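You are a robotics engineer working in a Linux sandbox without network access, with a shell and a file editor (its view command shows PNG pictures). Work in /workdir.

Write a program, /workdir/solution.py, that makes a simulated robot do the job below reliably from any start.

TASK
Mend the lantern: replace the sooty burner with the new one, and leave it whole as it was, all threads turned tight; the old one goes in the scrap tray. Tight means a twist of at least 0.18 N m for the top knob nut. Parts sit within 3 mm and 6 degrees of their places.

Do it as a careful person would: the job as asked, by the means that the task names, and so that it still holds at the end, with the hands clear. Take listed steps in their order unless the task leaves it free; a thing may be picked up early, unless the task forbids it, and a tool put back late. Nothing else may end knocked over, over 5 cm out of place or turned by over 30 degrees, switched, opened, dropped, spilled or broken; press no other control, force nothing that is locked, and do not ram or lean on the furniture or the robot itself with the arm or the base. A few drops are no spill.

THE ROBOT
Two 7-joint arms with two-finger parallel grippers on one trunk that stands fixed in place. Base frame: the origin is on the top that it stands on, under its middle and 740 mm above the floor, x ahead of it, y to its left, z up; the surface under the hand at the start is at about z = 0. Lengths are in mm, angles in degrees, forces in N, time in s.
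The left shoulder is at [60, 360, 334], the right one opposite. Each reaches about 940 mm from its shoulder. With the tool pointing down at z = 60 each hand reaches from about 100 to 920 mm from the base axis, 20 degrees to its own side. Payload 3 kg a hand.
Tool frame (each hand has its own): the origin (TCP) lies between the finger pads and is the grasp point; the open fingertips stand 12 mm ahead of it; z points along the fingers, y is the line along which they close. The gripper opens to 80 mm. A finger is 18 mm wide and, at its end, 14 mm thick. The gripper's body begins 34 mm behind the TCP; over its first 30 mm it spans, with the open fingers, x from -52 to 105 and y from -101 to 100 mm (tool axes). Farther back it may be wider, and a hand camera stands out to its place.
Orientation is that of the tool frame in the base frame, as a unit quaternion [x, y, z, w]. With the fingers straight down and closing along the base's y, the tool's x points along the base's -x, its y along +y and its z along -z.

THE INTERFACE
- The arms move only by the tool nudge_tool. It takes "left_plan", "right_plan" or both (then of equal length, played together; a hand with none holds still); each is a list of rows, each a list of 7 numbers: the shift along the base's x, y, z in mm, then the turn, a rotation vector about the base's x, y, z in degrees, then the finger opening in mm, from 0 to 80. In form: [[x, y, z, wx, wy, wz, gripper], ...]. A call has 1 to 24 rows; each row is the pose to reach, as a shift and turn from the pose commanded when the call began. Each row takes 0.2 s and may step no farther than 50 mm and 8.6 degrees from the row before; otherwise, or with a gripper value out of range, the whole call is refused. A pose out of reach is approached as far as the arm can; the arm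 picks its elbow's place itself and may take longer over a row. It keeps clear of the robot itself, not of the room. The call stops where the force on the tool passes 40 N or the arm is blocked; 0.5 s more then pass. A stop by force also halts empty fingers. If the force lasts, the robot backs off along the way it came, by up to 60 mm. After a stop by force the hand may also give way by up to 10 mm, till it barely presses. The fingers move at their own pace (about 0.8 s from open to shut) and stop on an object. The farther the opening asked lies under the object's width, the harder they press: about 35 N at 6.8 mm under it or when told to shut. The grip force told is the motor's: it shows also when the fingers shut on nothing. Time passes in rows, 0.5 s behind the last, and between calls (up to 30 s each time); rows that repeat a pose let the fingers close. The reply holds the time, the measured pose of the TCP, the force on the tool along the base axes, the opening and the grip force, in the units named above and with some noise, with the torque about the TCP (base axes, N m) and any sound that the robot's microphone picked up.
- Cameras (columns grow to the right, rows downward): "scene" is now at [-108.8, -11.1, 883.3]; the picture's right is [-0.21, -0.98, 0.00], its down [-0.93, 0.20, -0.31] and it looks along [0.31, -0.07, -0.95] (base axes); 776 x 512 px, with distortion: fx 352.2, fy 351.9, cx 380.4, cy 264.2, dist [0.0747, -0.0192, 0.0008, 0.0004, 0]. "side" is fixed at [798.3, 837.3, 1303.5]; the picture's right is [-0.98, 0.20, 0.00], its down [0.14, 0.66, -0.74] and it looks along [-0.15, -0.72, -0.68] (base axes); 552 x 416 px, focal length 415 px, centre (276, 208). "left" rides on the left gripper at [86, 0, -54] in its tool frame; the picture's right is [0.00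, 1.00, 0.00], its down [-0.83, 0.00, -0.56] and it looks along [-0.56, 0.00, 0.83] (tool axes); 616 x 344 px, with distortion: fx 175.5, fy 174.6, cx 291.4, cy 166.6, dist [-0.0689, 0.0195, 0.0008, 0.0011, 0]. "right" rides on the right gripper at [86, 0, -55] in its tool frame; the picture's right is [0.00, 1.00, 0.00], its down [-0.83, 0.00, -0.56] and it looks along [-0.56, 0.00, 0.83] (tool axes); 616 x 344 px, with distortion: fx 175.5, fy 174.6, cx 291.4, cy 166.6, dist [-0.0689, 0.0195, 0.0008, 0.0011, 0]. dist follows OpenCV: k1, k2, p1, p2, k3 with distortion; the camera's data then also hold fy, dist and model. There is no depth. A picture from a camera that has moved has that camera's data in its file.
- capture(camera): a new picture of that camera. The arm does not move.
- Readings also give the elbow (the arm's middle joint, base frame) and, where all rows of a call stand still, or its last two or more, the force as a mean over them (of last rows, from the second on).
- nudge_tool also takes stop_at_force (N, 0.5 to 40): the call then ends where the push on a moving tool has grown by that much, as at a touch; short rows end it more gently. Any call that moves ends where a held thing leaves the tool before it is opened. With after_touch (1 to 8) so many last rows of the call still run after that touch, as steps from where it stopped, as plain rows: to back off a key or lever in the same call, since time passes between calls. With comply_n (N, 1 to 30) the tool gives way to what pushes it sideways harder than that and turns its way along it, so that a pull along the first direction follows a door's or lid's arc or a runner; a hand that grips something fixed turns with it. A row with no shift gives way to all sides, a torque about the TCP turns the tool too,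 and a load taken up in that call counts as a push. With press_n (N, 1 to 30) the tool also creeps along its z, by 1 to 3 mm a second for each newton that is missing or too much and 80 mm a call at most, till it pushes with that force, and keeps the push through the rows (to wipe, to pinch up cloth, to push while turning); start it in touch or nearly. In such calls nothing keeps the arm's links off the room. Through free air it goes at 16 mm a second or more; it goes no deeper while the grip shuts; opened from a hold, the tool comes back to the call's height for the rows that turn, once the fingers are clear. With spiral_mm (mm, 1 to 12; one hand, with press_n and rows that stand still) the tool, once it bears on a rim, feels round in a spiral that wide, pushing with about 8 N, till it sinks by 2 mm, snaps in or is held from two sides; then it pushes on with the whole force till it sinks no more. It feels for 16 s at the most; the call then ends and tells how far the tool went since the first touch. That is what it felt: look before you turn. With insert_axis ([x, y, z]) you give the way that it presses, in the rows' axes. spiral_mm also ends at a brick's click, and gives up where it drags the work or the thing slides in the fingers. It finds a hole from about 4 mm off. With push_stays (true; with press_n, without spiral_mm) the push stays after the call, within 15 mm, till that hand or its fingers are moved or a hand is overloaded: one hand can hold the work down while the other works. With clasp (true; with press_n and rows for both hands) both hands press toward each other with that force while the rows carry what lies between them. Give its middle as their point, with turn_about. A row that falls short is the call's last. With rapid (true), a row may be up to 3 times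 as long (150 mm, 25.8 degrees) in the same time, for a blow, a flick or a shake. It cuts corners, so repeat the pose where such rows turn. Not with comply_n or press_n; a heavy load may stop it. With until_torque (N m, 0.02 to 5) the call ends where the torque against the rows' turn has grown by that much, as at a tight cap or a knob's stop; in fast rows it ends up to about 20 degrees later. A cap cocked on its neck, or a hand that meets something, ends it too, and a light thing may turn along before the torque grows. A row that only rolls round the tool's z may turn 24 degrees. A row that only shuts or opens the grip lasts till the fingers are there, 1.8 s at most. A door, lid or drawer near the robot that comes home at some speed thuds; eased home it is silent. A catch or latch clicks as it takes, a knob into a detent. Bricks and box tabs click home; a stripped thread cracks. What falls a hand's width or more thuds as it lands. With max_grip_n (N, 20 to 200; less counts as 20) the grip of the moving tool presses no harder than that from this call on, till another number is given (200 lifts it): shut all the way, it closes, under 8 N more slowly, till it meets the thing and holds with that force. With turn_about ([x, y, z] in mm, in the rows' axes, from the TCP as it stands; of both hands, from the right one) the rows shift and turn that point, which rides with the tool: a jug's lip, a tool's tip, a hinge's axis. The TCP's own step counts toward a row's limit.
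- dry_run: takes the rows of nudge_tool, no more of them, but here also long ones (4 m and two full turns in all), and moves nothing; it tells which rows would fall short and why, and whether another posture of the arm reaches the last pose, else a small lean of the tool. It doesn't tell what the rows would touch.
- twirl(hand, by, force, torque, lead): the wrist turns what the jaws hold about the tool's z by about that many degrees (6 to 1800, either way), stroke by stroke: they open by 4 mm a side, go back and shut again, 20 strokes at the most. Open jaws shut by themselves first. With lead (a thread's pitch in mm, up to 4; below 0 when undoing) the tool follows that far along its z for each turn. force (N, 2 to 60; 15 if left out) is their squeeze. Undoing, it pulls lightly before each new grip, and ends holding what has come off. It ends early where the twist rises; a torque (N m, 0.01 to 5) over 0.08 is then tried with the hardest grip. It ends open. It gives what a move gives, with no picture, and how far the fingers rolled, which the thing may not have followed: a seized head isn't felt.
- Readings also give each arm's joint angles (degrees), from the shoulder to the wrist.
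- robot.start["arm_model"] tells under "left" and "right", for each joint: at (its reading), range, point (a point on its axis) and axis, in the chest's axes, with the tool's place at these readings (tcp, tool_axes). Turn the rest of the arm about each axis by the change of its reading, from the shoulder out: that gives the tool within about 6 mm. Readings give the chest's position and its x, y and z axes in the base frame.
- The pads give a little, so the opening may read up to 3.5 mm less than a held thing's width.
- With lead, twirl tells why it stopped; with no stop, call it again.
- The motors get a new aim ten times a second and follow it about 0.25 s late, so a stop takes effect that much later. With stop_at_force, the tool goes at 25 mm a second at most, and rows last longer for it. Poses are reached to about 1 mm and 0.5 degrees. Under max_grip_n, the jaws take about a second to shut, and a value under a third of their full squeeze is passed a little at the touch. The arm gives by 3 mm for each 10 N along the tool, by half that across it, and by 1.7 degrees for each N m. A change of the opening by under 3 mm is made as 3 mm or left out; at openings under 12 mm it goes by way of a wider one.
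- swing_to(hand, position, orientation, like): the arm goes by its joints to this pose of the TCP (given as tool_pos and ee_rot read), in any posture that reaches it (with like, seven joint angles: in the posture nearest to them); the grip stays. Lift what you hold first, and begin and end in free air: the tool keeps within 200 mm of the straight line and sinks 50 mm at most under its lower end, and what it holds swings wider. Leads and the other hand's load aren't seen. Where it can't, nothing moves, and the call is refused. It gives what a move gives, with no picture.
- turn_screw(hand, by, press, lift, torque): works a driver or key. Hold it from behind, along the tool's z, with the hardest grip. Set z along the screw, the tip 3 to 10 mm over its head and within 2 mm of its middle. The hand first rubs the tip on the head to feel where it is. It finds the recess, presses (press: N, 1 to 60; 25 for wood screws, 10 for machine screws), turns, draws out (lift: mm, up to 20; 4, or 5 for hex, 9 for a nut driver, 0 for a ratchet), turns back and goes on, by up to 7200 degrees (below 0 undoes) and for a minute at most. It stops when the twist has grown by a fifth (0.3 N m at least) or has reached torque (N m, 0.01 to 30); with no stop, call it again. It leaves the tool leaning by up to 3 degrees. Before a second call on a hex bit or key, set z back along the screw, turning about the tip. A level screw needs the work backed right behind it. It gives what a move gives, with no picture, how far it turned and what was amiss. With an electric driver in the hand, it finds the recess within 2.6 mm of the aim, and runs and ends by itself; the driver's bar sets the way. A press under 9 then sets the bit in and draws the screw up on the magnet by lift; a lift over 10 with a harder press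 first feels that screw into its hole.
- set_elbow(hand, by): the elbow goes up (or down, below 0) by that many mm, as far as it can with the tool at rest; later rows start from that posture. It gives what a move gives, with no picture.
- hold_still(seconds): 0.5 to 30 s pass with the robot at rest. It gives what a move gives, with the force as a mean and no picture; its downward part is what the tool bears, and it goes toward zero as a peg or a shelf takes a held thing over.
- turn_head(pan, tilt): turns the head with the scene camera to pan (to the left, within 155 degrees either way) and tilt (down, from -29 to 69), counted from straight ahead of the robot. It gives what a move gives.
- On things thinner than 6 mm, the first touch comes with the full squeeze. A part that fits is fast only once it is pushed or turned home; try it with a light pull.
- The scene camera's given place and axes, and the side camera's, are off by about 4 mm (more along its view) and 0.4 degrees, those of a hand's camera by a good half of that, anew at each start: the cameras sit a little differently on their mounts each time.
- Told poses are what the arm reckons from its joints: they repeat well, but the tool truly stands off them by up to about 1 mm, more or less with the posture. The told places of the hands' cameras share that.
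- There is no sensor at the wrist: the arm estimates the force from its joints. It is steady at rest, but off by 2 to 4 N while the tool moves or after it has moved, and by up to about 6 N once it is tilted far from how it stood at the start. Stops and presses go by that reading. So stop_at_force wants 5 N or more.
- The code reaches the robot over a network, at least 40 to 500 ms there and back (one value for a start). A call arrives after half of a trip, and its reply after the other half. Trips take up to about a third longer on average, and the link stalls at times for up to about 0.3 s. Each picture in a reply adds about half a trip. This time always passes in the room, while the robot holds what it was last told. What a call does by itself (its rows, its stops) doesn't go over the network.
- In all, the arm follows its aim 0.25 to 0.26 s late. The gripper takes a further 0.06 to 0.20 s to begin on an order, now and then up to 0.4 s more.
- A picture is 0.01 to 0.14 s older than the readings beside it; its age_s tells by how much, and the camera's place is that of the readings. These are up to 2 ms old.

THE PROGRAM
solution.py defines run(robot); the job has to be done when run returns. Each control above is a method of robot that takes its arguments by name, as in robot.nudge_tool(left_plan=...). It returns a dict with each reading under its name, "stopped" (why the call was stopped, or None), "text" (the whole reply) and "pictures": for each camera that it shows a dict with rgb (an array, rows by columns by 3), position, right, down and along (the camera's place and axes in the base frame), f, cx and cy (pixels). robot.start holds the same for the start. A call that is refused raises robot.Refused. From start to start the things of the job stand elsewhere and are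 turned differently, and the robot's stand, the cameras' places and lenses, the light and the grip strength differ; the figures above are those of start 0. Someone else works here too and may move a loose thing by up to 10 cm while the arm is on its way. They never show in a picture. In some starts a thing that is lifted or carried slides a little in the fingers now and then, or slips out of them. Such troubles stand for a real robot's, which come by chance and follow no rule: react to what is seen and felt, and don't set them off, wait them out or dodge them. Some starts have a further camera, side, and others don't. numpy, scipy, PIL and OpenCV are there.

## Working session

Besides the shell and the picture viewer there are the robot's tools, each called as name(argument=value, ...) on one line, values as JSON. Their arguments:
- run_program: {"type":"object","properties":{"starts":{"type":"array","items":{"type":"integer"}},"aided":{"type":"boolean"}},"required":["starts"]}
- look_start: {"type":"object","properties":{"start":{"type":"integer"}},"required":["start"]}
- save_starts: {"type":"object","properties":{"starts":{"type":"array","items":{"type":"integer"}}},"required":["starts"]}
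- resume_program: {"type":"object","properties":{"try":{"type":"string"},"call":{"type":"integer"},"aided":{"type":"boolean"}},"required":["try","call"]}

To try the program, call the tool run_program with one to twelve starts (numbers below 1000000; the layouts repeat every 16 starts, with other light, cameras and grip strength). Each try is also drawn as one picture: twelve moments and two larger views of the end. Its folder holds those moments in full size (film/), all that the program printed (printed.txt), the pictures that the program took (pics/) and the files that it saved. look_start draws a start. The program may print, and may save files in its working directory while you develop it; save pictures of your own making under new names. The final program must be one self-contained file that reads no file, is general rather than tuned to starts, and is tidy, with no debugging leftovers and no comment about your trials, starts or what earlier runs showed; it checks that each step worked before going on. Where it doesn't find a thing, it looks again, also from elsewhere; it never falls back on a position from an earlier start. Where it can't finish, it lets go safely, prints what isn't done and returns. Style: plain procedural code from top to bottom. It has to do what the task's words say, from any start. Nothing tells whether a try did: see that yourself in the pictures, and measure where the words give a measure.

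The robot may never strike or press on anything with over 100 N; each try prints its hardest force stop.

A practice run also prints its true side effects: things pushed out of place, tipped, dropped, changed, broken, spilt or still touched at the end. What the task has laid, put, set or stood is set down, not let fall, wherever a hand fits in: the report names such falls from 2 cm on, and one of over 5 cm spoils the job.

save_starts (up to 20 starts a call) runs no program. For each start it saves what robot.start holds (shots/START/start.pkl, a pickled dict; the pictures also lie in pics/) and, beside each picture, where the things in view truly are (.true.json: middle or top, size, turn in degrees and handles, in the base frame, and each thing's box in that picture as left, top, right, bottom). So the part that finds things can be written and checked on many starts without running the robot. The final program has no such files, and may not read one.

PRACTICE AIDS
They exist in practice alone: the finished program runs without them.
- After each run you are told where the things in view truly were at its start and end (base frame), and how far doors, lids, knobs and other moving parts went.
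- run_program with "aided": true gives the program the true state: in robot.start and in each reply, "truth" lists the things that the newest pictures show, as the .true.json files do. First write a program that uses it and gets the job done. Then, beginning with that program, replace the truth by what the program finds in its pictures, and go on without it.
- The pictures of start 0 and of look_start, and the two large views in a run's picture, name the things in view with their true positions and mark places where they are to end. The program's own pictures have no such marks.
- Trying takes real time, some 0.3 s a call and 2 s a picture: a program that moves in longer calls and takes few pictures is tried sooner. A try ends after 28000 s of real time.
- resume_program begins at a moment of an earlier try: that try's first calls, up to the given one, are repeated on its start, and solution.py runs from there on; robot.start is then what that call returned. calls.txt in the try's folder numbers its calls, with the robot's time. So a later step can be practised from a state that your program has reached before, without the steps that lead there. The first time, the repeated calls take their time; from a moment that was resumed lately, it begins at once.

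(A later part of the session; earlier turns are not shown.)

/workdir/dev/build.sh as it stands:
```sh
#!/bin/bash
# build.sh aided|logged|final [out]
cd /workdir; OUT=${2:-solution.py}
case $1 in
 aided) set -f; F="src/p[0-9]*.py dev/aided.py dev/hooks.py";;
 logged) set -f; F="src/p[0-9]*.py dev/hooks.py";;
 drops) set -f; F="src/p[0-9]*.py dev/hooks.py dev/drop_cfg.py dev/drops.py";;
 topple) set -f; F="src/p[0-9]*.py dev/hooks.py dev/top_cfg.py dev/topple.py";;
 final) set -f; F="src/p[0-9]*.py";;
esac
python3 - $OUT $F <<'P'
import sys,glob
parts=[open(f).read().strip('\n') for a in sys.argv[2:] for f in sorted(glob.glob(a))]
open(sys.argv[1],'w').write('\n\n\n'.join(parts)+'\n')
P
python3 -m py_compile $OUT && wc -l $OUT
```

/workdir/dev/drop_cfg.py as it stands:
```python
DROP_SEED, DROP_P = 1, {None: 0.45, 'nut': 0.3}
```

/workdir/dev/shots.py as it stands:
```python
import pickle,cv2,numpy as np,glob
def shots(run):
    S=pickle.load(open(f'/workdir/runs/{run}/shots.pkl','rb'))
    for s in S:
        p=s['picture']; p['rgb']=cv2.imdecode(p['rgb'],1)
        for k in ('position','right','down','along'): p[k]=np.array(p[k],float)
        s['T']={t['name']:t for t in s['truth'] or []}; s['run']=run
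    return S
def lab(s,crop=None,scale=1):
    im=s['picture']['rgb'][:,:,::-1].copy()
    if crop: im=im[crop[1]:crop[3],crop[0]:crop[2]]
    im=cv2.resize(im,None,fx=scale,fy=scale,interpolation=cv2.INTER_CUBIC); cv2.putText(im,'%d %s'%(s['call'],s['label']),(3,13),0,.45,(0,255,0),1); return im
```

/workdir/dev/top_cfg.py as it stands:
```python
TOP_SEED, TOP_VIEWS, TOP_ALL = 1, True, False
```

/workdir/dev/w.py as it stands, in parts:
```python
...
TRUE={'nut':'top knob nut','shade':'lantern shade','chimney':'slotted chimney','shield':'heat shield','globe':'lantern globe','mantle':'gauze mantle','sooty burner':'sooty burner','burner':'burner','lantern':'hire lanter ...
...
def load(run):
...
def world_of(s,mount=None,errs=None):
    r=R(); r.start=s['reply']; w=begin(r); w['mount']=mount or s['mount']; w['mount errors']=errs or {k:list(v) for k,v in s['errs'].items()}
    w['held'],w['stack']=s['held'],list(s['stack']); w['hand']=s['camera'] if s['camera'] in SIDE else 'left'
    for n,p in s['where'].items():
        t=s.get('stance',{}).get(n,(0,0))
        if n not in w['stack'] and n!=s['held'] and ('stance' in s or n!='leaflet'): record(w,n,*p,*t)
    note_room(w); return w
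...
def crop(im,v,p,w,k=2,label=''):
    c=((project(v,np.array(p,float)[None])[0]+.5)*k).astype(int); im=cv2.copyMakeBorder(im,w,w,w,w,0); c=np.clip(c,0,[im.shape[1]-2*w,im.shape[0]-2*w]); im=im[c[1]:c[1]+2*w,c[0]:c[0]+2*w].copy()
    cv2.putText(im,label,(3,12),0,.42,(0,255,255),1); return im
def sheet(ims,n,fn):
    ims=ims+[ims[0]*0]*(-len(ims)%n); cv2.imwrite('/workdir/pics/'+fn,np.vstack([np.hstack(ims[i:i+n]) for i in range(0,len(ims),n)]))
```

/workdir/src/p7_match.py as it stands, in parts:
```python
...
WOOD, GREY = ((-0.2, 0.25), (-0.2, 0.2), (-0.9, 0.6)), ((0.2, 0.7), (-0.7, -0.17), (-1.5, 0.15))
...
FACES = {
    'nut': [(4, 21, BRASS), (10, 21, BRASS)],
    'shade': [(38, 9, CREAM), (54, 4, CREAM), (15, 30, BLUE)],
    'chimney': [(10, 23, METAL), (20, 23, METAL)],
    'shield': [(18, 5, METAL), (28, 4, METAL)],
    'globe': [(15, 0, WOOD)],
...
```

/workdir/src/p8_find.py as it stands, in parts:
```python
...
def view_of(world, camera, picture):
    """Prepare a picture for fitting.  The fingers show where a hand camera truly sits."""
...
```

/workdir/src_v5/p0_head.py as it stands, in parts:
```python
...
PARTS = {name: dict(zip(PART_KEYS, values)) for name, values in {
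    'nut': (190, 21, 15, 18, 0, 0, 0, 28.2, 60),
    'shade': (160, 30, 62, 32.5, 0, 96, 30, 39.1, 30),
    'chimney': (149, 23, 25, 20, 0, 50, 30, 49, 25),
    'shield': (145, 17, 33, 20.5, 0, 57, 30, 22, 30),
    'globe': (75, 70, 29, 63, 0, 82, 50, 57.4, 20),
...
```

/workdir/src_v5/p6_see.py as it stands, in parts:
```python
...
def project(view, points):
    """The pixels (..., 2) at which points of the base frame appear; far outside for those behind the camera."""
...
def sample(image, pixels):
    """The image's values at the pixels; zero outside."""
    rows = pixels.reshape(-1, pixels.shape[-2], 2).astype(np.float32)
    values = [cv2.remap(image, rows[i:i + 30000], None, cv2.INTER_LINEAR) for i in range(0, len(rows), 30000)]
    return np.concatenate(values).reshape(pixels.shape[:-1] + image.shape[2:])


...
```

View /workdir/pics/a.png

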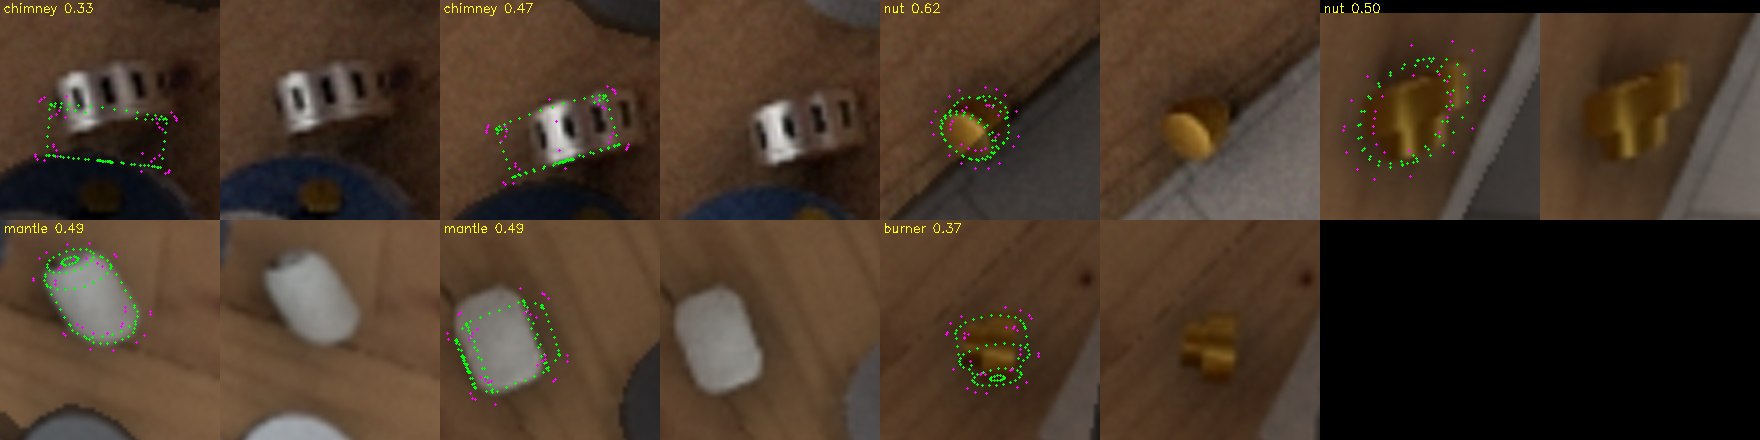

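```bash
cd /workdir; dev/build.sh topple
```

```text
1925 solution.py
```

run_program(starts=[1,4,7,9,12,14], aided=true)

```text
start 1: the program ran to its end; ended at 764 s after 406 calls; force stops 5, the hardest at 69 N; side effects: none; picture: runs/032_start1/film.png
truly, at the start (base frame, mm): hire lantern tank middle [164.0, -171.0, 99.0], turned -125.0 degrees; burner middle [195.0, -345.0, 21.0], turned -171.0 degrees; lantern shade middle [165.0, -170.0, 175.0], turned -125.0 degrees; top knob nut middle [165.0, -170.0, 200.0], turned -125.0 degrees; sooty burner middle [165.0, -170.0, 87.0], turned -125.0 degrees; scrap tray top [229.0, 334.0, 4.0], turned -98.0 degrees; lantern leaflet middle [440.0, 58.0, 133.0], turned -82.0 degrees; teal t-shirt middle [621.0, -416.0, 37.0], its own corners (two of the hem, then the upper outer ends) [[542.0, -420.0, 6.0], [614.0, -412.0, 6.0], [670.0, -514.0, 6.0], [566.0, -339.0, 6.0]], the middle of its top edge [705.0, -438.0, 10.0], 21% lying open; washing basket middle [618.0, -425.0, 40.0], turned -90.0 degrees; spare part stand middle [230.0, -383.0, 11.0], turned -115.0 degrees
truly, at the end (base frame, mm): hire lantern tank middle [165.0, -172.0, 99.0], turned -124.0 degrees; burner middle [170.0, -34.0, 16.0], turned 89.0 degrees; gauze mantle middle [259.0, 224.0, 13.0], turned -4.0 degrees; lantern globe middle [170.0, 163.0, 35.0], turned 16.0 degrees; heat shield middle [161.0, 100.0, 9.0], turned -134.0 degrees; slotted chimney middle [245.0, -41.0, 12.0], turned -53.0 degrees; lantern shade middle [320.0, -241.0, 15.0], turned -124.0 degrees; top knob nut middle [236.0, 34.0, 15.0], turned -1.0 degrees; sooty burner middle [220.0, 335.0, 16.0], turned 121.0 degrees; scrap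 tray top [229.0, 334.0, 4.0], turned -98.0 degrees; scrap tray middle [229.0, 334.0, 15.0], turned -98.0 degrees; lantern leaflet middle [440.0, 58.0, 133.0], turned -82.0 degrees
cpu 143 Dropped('burner') | Blocked('the left') | Missed('burner') | Missed('burner') | Missed('burner') | Missed('burner') | GIVEUP burner burner | Dropped('nut') | Missed('nut') | Missed('nut') | Dropped('chimney') | Dropped('globe') | Dropped('mantle') | Missed('mantle') | Blocked('the left') | Blocked('the right') | Blocked('the lef twist 0

start 4: the program ran to its end; ended at 968 s after 556 calls; force stops 11, the hardest at 51 N; side effects: none; picture: runs/032_start4/film.png
truly, at the start (base frame, mm): hire lantern tank middle [83.0, -134.0, 99.0], turned -77.0 degrees; burner middle [247.0, -391.0, 21.0], turned 113.0 degrees; lantern shade middle [83.0, -133.0, 175.0], turned -77.0 degrees; top knob nut middle [83.0, -133.0, 200.0], turned -77.0 degrees; scrap tray top [230.0, 352.0, 4.0], turned -126.0 degrees; lantern leaflet middle [345.0, -25.0, 133.0], turned -86.0 degrees; teal t-shirt middle [621.0, -416.0, 37.0], its own corners (two of the hem, then the upper outer ends) [[542.0, -420.0, 6.0], [614.0, -412.0, 6.0], [670.0, -514.0, 6.0], [566.0, -339.0, 6.0]], the middle of its top edge [705.0, -438.0, 10.0], 21% lying open; washing basket middle [618.0, -425.0, 40.0], turned -90.0 degrees
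truly, at the end (base frame, mm): hire lantern tank middle [80.0, -132.0, 99.0], turned -75.0 degrees; burner middle [359.0, 300.0, 12.0], turned 126.0 degrees; gauze mantle middle [390.0, -329.0, 13.0], turned -81.0 degrees; lantern globe middle [150.0, -24.0, 35.0], turned 1.0 degrees; heat shield middle [160.0, 101.0, 9.0], turned -37.0 degrees; slotted chimney middle [89.0, 24.0, 12.0], turned -176.0 degrees; lantern shade middle [559.0, -121.0, 15.0], turned -9.0 degrees; sooty burner middle [228.0, 353.0, 16.0], turned -85.0 degrees; scrap tray top [230.0, 352.0, 4.0], turned -126.0 degrees; scrap tray middle [230.0, 352.0, 15.0], turned -126.0 degrees; lantern leaflet middle [345.0, -25.0, 133.0], turned -86.0 degrees
cpu 135 Dropped('burner') | Missed('burner') | Missed('burner') | Dropped('nut') | Blocked('the left') | Blocked('the left') | Blocked('the left') | Dropped('chimney') | Blocked('the right') | Blocked('the right') | Blocked('the right') | Blocked('the left') | Blocked('the right') | GIVEUP chimney the right | Dropped('globe') | Dropped( twist 0

start 7: the program ran to its end; ended at 863 s after 429 calls; force stops 2, the hardest at 66 N; side effects: none; picture: runs/032_start7/film.png
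truly, at the start (base frame, mm): hire lantern tank middle [204.0, 44.0, 99.0], turned -130.0 degrees; burner middle [175.0, -282.0, 12.0], turned 107.0 degrees; gauze mantle middle [205.0, 44.0, 117.0], turned -130.0 degrees; lantern globe middle [205.0, 44.0, 110.0], turned -130.0 degrees; lantern shade middle [205.0, 44.0, 175.0], turned -130.0 degrees; top knob nut middle [205.0, 44.0, 200.0], turned -130.0 degrees; sooty burner middle [205.0, 44.0, 87.0], turned -130.0 degrees; scrap tray top [240.0, 319.0, 4.0], turned -90.0 degrees; lantern leaflet middle [454.0, 15.0, 133.0], turned -79.0 degrees; scrap tray middle [240.0, 319.0, 15.0], turned -90.0 degrees
truly, at the end (base frame, mm): 
cpu 236 Dropped('burner') | Missed('burner') | Missed('burner') | Missed('burner') | Missed('burner') | Missed('burner') | GIVEUP burner burner | Dropped('nut') | Dropped('chimney') | Blocked('the left') | Blocked('the right') | Blocked('the left') | Blocked('the right') | Blocked('the left') | GIVEUP chimney the left | Dropped('globe') twist 0

start 9: the program ran to its end; ended at 262 s after 146 calls; force stops 0; side effects: none; picture: runs/032_start9/film.png
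truly, at the start (base frame, mm): hire lantern tank middle [159.0, -174.0, 99.0], turned -103.0 degrees; burner middle [260.0, -442.0, 21.0], turned 173.0 degrees; lantern globe middle [159.0, -173.0, 110.0], turned -103.0 degrees; lantern shade middle [159.0, -173.0, 175.0], turned -103.0 degrees; top knob nut middle [159.0, -173.0, 200.0], turned -103.0 degrees; sooty burner middle [159.0, -173.0, 87.0], turned -103.0 degrees; scrap tray top [242.0, 215.0, 4.0], turned -87.0 degrees; lantern leaflet middle [454.0, -37.0, 133.0], turned -80.0 degrees; teal t-shirt middle [621.0, -516.0, 37.0], its own corners (two of the hem, then the upper outer ends) [[542.0, -520.0, 6.0], [614.0, -512.0, 6.0], [670.0, -614.0, 6.0], [566.0, -439.0, 6.0]], the middle of its top edge [705.0, -538.0, 10.0], 21% lying open; washing basket middle [618.0, -525.0, 40.0], turned -90.0 degrees
truly, at the end (base frame, mm): hire lantern tank middle [159.0, -174.0, 99.0], turned -103.0 degrees; burner middle [162.0, 167.0, 16.0], turned -85.0 degrees; gauze mantle middle [159.0, -173.0, 117.0], turned -103.0 degrees; lantern globe middle [159.0, -173.0, 110.0], turned -103.0 degrees; lantern shade middle [159.0, -173.0, 175.0], turned -103.0 degrees; top knob nut middle [159.0, -173.0, 200.0], turned -103.0 degrees; sooty burner middle [159.0, -173.0, 87.0], turned -103.0 degrees; scrap tray top [242.0, 215.0, 4.0], turned -87.0 degrees; scrap tray middle [242.0, 215.0, 15.0], turned -87.0 degrees; lantern leaflet middle [454.0, -37.0, 133.0], turned -80.0 degrees
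cpu 45 Dropped('burner') | Missed('burner') | Missed('burner') | Stopped: the burner does not come free | Not done: the old burner is not in the scrap tray; the burner is not o twist 0

start 12: the program ran to its end; ended at 789 s after 410 calls; force stops 0; side effects: none; picture: runs/032_start12/film.png
truly, at the start (base frame, mm): hire lantern tank middle [139.0, -105.0, 99.0], turned -160.0 degrees; burner middle [261.0, -476.0, 21.0], turned -50.0 degrees; gauze mantle middle [140.0, -105.0, 117.0], turned -160.0 degrees; lantern globe middle [140.0, -105.0, 110.0], turned -160.0 degrees; heat shield middle [140.0, -105.0, 153.0], turned -160.0 degrees; lantern shade middle [140.0, -105.0, 175.0], turned -160.0 degrees; top knob nut middle [140.0, -105.0, 200.0], turned -160.0 degrees; sooty burner middle [140.0, -105.0, 87.0], turned -160.0 degrees; scrap tray top [233.0, 216.0, 4.0], turned -87.0 degrees; lantern leaflet middle [418.0, -105.0, 133.0], turned -97.0 degrees; teal t-shirt middle [621.0, -566.0, 37.0], its own corners (two of the hem, then the upper outer ends) [[542.0, -570.0, 6.0], [614.0, -562.0, 6.0], [670.0, -664.0, 6.0], [566.0, -489.0, 6.0]], the middle of its top edge [705.0, -588.0, 10.0], 21% lying open; washing basket middle [618.0, -575.0, 40.0], turned -90.0 degrees
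truly, at the end (base frame, mm): hire lantern tank middle [139.0, -105.0, 99.0], turned -160.0 degrees; burner middle [342.0, 283.0, 16.0], turned -99.0 degrees; gauze mantle middle [216.0, 85.0, 13.0], turned -168.0 degrees; lantern globe middle [302.0, -11.0, 29.0], turned 150.0 degrees; heat shield middle [81.0, 141.0, 9.0], turned 171.0 degrees; slotted chimney middle [136.0, 42.0, 12.0], turned -59.0 degrees; lantern shade middle [461.0, 221.0, 15.0], turned -130.0 degrees; top knob nut middle [239.0, 40.0, 11.0], turned -21.0 degrees; sooty burner middle [265.0, 68.0, 15.0], turned -148.0 degrees; scrap tray top [233.0, 216.0, 4.0], turned -87.0 degrees; scrap tray middle [233.0, 216.0, 15.0], turned -87.0 degrees; lantern leaflet middle [418.0, -105.0, 133.0], turned -97.0 degrees
cpu 124 Dropped('burner') | Missed('burner') | Missed('burner') | Missed('burner') | Missed('burner') | Missed('burner') | GIVEUP burner burner | Dropped('nut') | Missed('nut') | Dropped('chimney') | Dropped('globe') | Blocked('the left') | Blocked('the right') | Blocked('the left') | Blocked('the right') | Blocked('the left') | GIVEUP  twist 0

start 14: the program ran to its end; ended at 1028 s after 443 calls; force stops 0; side effects: none; picture: runs/032_start14/film.png
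truly, at the start (base frame, mm): hire lantern tank middle [108.0, -140.0, 99.0], turned -83.0 degrees; burner middle [229.0, -538.0, 12.0], turned -37.0 degrees; gauze mantle middle [108.0, -140.0, 117.0], turned -83.0 degrees; lantern globe middle [108.0, -140.0, 110.0], turned -83.0 degrees; lantern shade middle [108.0, -140.0, 175.0], turned -83.0 degrees; top knob nut middle [108.0, -140.0, 200.0], turned -83.0 degrees; scrap tray top [161.0, 189.0, 4.0], turned -71.0 degrees; lantern leaflet middle [390.0, -90.0, 133.0], turned -99.0 degrees; teal t-shirt middle [571.0, -566.0, 37.0], its own corners (two of the hem, then the upper outer ends) [[492.0, -570.0, 6.0], [564.0, -562.0, 6.0], [620.0, -664.0, 6.0], [516.0, -489.0, 6.0]], the middle of its top edge [655.0, -588.0, 10.0], 21% lying open; washing basket middle [568.0, -575.0, 40.0], turned -90.0 degrees; spare part stand middle [189.0, -435.0, 11.0], turned -89.0 degrees
truly, at the end (base frame, mm): 
cpu 217 Dropped('burner') | Dropped('nut') | Missed('nut') | Missed('nut') | Dropped('chimney') | Missed('chimney') | Missed('chimney') | Blocked('the left') | Blocked('the right') | Blocked('the left') | GIVEUP chimney the left | Dropped('globe') | Blocked('the right') | Dropped('mantle') | Dropped('sooty burner') | Missed('sooty burne twist 0
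```

```bash
cd /workdir; ls runs | grep 032; for s in 1 4 7 9; do echo "== $s"; awk '/^>/{op=$0} /DROP/{op=$0} /stopped in row/ && !/left the tool/ {print op " :: " substr($0,1,230)}' runs/032_start$s/log.txt | head -7; done
```

```text
032_start1
032_start12
032_start14
032_start4
032_start7
032_start9
== 1
> rest right ::   #66 t136 nudge l n7 [167.8 -31.2 128.1] h-170 t41 g62.0 F[3 6 4] Tz0.14 q[-17  30  75 148  14  39  57]  ['stopped in row 7 (left hand): the force on the tool passed its limit at 58 N (the readings are from after the ']
> rest right ::   #69 t140 nudge l n6 [167.7 -33.  132. ] h-170 t41 g62.0 F[2 3 7] Tz0.00 q[-16  28  75 148  16  41  56]  ['stopped in row 6 (left hand): the force on the tool passed its limit at 69 N (the readings are from after the ']
> rest right ::   #72 t144 nudge l n6 [166.5 -31.2 130.6] h-170 t41 g62.0 F[0 5 6] Tz-0.05 q[-16  27  74 148  19  40  54]  ['stopped in row 6 (left hand): the force on the tool passed its limit at 58 N (the readings are from after the ']
> rest right ::   #75 t148 nudge l n6 [167.3 -31.  131.4] h-170 t41 g62.0 F[1 2 6] Tz-0.12 q[-13  24  73 147  23  42  52]  ['stopped in row 6 (left hand): the force on the tool passed its limit at 63 N (the readings are from after the ']
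> rest right ::   #78 t152 nudge l n6 [166.9 -31.7 132.3] h-170 t41 g62.0 F[3 4 5] Tz-0.15 q[-12  23  72 147  25  43  50]  ['stopped in row 6 (left hand): the force on the tool passed its limit at 53 N (the readings are from after the ']
== 4
> pick_anyhow sooty burner ::   #346 t692 nudge l n4 [ 155.6 -117.    45. ] h165 t25 g57.9 F[0 0 4] Tz-0.05 q[ 76  27  -2 128  33  43  31]  ['stopped in row 4 (left hand): the force on the tool passed its limit at 40 N (the readings are from after the ']
> pick_anyhow sooty burner ::   #354 t702 nudge l n4 [ 155.  -117.2   46.1] h165 t25 g57.8 F[1 0 4] Tz-0.03 q[ 75  27  -1 127  32  44  32]  ['stopped in row 4 (left hand): the force on the tool passed its limit at 51 N (the readings are from after the ']
> pick_anyhow sooty burner ::   #362 t713 nudge l n4 [ 155.9 -115.3   44.5] h165 t25 g57.8 F[ 1 -1  2] Tz-0.01 q[ 73  27   0 128  32  43  32]  ['stopped in row 4 (left hand): the force on the tool passed its limit at 40 N (the readings are from after the ']
> pick_anyhow sooty burner ::   #372 t726 nudge l n5 [ 155.7 -116.9   34.1] h165 t25 g57.9 F[ 0 -1  3] Tz-0.06 q[ 72  29   2 127  32  42  31]  ['stopped in row 4 (left hand): the force on the tool passed its limit at 40 N (the readings are from after the ']
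> pick_anyhow sooty burner ::   #396 t757 nudge l n5 [ 155.6 -116.6   33.2] h165 t25 g57.9 F[ 1 -2  3] Tz-0.13 q[ 71  29   3 127  30  42  33]  ['stopped in row 4 (left hand): the force on the tool passed its limit at 40 N (the readings are from after the ']
> pick_anyhow sooty burner ::   #403 t766 nudge l n4 [ 155.  -116.3   43.8] h165 t25 g57.8 F[-1  0  2] Tz0.08 q[ 69  27   4 128  30  42  32]  ['stopped in row 4 (left hand): the force on the tool passed its limit at 40 N (the readings are from after the ']
> pick_anyhow sooty burner ::   #435 t807 nudge l n4 [ 154.  -116.4   44.6] h165 t25 g57.8 F[0 0 5] Tz0.06 q[ 67  27   7 128  28  42  34]  ['stopped in row 4 (left hand): the force on the tool passed its limit at 40 N (the readings are from after the ']
== 7
> take mantle ::   #304 t592 nudge l n5 [ 301.  -200.9   68.7] h150 t-27 g25.9 F[-2 -1  2] Tz0.08 q[ 47  34  19 118 -79  24 103]  ['stopped in row 5 (left hand): the force on the tool passed its limit at 45 N (the readings are from after the ']
> take mantle ::   #312 t613 nudge l n8 [ 320.5 -219.9   71.4] h165 t-27 g25.9 F[0 0 1] Tz-0.12 q[ 81  35 -15 115 -43  19  94]  ['stopped in row 8 (left hand): the force on the tool passed its limit at 66 N (the readings are from after the ']
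== 9
```

```bash
cd /workdir; for s in 1 12; do echo "=== $s"; grep -E "^> (pick_f|pick_a|park|search)|DROP|SIGHT.* F |SETBACK|Stopped" runs/032_start$s/log.txt | cut -c1-130 | head -44; done
```

```text
=== 1
> pick_anyhow burner
DROP burner
    SIGHT right burner reach 250 F ok 0.71 [255.   85.8   0. ] [  0. 180.] err [ 0.  -0.2 -3. ] T 119
SETBACK Dropped('burner')
> pick_fallen burner
    SIGHT right burner reach 33 F ok 0.61 [252.8  83.7   0. ] [  0. 180.] err [-2.2 -2.3 -3. ] T 119
> park burner
    SIGHT right burner reach 33 F ok 0.47 [170.3 -30.5   4.5] [181.6  90. ] err [0.3 3.5 0.5] T 90
> pick_fallen burner
SETBACK Blocked('the left arm found no clear way')
> pick_fallen burner
    SIGHT right burner reach 33 F ok 0.57 [172.  -35.3   0. ] [  0. 180.] err [ 2.  -1.3 -4. ] T 90
SETBACK Missed('burner')
> pick_fallen burner
    SIGHT right burner reach 33 F NO 0.41 true [170. -34.   4.] T 90
    SIGHT right burner reach 140 F NO 0.41 true [170. -34.   4.] T 90
> search burner 200 True
    SIGHT right burner reach 200 F ok 0.57 [170.9 -29.6   0. ] [  0. 180.] err [ 0.9  4.4 -4. ] T 90
SETBACK Missed('burner')
> pick_fallen burner
    SIGHT right burner reach 33 F NO 0.14 true [170. -34.   4.] T 90
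    SIGHT right burner reach 140 F NO 0.19 true [170. -34.   4.] T 90
> search burner 200 True
    SIGHT right burner reach 200 F NO 0.36 true [170. -34.   4.] T 90
    SIGHT scene burner reach 200 F ok 0.46 [148.1  -1.5   0. ] [  0. 180.] err [-21.9  32.5  -4. ] T 90
SETBACK Missed('burner')
> pick_fallen burner
    SIGHT right burner reach 33 F NO 0.15 true [170. -34.   4.] T 90
    SIGHT right burner reach 140 F NO 0.16 true [170. -34.   4.] T 90
> search burner 200 True
    SIGHT right burner reach 200 F NO 0.30 true [170. -34.   4.] T 90
    SIGHT scene burner reach 200 F ok 0.42 [135.3 -54.8   0. ] [  0. 180.] err [-34.7 -20.8  -4. ] T 90
SETBACK Missed('burner')
SETBACK GIVEUP burner burner
DROP nut
    SIGHT left nut reach 250 F ok 0.46 [299.4 212.6   0.8] [198.4  65.6] err [ 63.4 178.6  -3.7] T 90
SETBACK Dropped('nut')
> pick_fallen nut
    SIGHT right nut reach 33 F NO 0.33 true [236.   34.    4.5] T 90
    SIGHT right nut reach 140 F NO 0.33 true [236.   34.    4.5] T 90
> search nut 200 True
    SIGHT right nut reach 200 F ok 0.46 [299.7 220.2   0. ] [  0. 180.] err [ 63.7 186.2  -4.5] T 90
SETBACK Missed('nut')
> pick_fallen nut
=== 12
> pick_anyhow burner
DROP burner
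    SIGHT right burner reach 250 F ok 0.57 [339.6 281.9   0. ] [  0. 180.] err [-2.4 -1.1 -4. ] T 90
SETBACK Dropped('burner')
> pick_fallen burner
    SIGHT left burner reach 33 F ok 0.53 [333.7 286.2   4.7] [170.8  89.2] err [-8.3  3.2  0.7] T 90
SETBACK Missed('burner')
> pick_fallen burner
    SIGHT right burner reach 33 F ok 0.62 [337.7 283.2   0. ] [  0. 180.] err [-4.3  0.2 -4. ] T 90
SETBACK Missed('burner')
> pick_fallen burner
    SIGHT left burner reach 33 F ok 0.56 [336.8 281.7   4.7] [232.   89.2] err [-5.2 -1.3  0.7] T 90
SETBACK Missed('burner')
> pick_fallen burner
    SIGHT right burner reach 33 F ok 0.47 [339.5 282.4   0. ] [  0. 180.] err [-2.5 -0.6 -4. ] T 90
SETBACK Missed('burner')
> pick_fallen burner
    SIGHT left burner reach 33 F ok 0.53 [334.7 281.6   4. ] [213.6  92.4] err [-7.3 -1.4 -0. ] T 90
SETBACK Missed('burner')
SETBACK GIVEUP burner burner
DROP nut
    SIGHT left nut reach 250 F ok 0.68 [191.2  39.    1.8] [281.6  59.4] err [-0.8  1.  -0.7] T 55
SETBACK Dropped('nut')
> pick_fallen nut
    SIGHT right nut reach 33 F ok 0.65 [190.7  37.3   2.7] [34.  53.8] err [-1.3 -0.7  0.2] T 55
SETBACK Missed('nut')
> pick_fallen nut
    SIGHT right nut reach 33 F ok 0.75 [190.7  37.3   2.1] [34.4 58. ] err [-1.3 -0.7 -0.4] T 55
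> park nut
    SIGHT right nut reach 33 F ok 0.71 [239.6  40.8   0. ] [0. 0.] err [-0.4 -0.2 -0.5] T 0
> park shade
DROP chimney
    SIGHT right chimney reach 250 F ok 0.75 [135.9  43.    0. ] [0. 0.] err [-0.1  1.  -0.5] T 0
SETBACK Dropped('chimney')
> park shield
DROP globe
    SIGHT right globe reach 250 F ok 0.45 [340.7 -25.8 -11.3] [332.   97.8] err [ 49.7 -22.8  -5.3] T 90
SETBACK Dropped('globe')
> pick_fallen globe
SETBACK Blocked('the left arm found no clear way')
> pick_fallen globe
SETBACK Blocked('the right arm found no clear way')
> pick_fallen globe
SETBACK Blocked('the left arm found no clear way')
```

```bash
cd /workdir/dev; cat > fall.py <<'E'
from w import *
def samples(runs):
    out=[]
    for run in runs:
        for s in load(run):
            words=s['label']; n=next((p for p in sorted(PARTS,key=len,reverse=True) if p in words),None)
            if n is None or s['held'] or not words.startswith(('view','find_loose','pick_fallen','search','park','rest')): continue
            t=s['T'].get(TRUE[n])
            if t is None or t['centre'][2]>45 or t['centre'][2]<0: continue
            out.append((run,s,n,t))
    return out
if __name__=='__main__':
    A=samples(['032_start%d'%k for k in (1,4,7,9,12,14)]); ims=[]; seen={}
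    for run,s,n,t in A:
        key=(run,n,tuple(t['centre']))
        if not s['label'].startswith('view') or s['camera']=='scene' or t['tilt']<30: continue
        seen[key]=seen.get(key,0)+1
        if seen[key] not in (1,2,3): continue
        v=view_of(world_of(s),s['camera'],s['picture']); c=np.array(t['centre'])
        k=min(5,np.linalg.norm(v['place']-c)/175*150/(3.2*PARTS[n]['radius']+10))
        im=cv2.resize(s['picture']['rgb'][:,:,::-1],None,fx=k,fy=k,interpolation=cv2.INTER_CUBIC)
        ims.append(crop(im,v,c,75,k,'%s %s %d'%(run[9:],n[:7],t['tilt'])))
    print(len(A),len(ims)); sheet(ims,12,'a.png')
E
python3 fall.py
```

```text
194 46
```

View /workdir/pics/a.png

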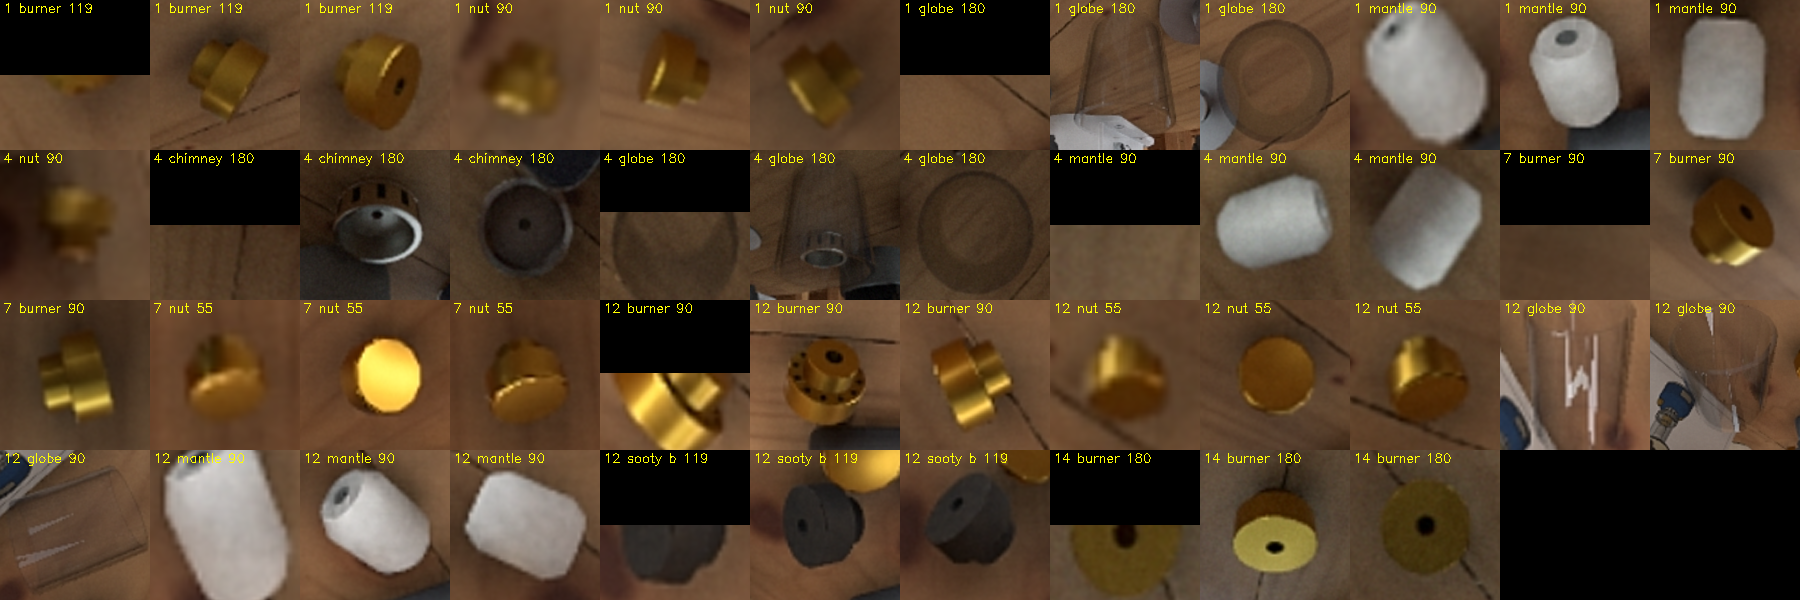

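```bash
cd /workdir/dev; cat > t11.py <<'E'
from fall import *
A=samples(['032_start%d'%k for k in (1,4,7,9,12,14)]+['031_start3','031_start8']); ims=[]; seen={}
for run,s,n,t in A:
    key=(run,n,tuple(t['centre']))
    if t['tilt']<30 or n=='globe' or s['camera']=='scene' and n!='chimney': continue
    v=view_of(world_of(s),s['camera'],s['picture']); c=np.array(t['centre'])
    if sample(v['free'],project(v,c[None]))[0]<1 or project(v,c[None])[0,1]<25: continue
    seen[key]=seen.get(key,0)+1
    if seen[key] not in (1,3): continue
    k=min(5,np.linalg.norm(v['place']-c)/v['f']*120/(3.2*PARTS[n]['radius']+10))
    T=v['tones']; lh=np.array(FACES[n][0][2]); m=((T>lh[:,0])&(T<lh[:,1]+(T[...,2:]>0.6)*np.float32([.4,0,0]))).all(2)
    lh=np.array(WOOD); wd=((T>lh[:,0])&(T<lh[:,1])).all(2)
    for im in (s['picture']['rgb'][:,:,::-1],np.dstack([m*255,m*255,(~wd)*255]).astype(np.uint8)):
        ims.append(crop(cv2.resize(im,None,fx=k,fy=k,interpolation=cv2.INTER_NEAREST),v,c,60,k,'%s %s %d'%(run[9:],n[:5],t['tilt'])))
print(len(ims)); sheet(ims,14,'a.png')
E
python3 t11.py
```

```text
74
```

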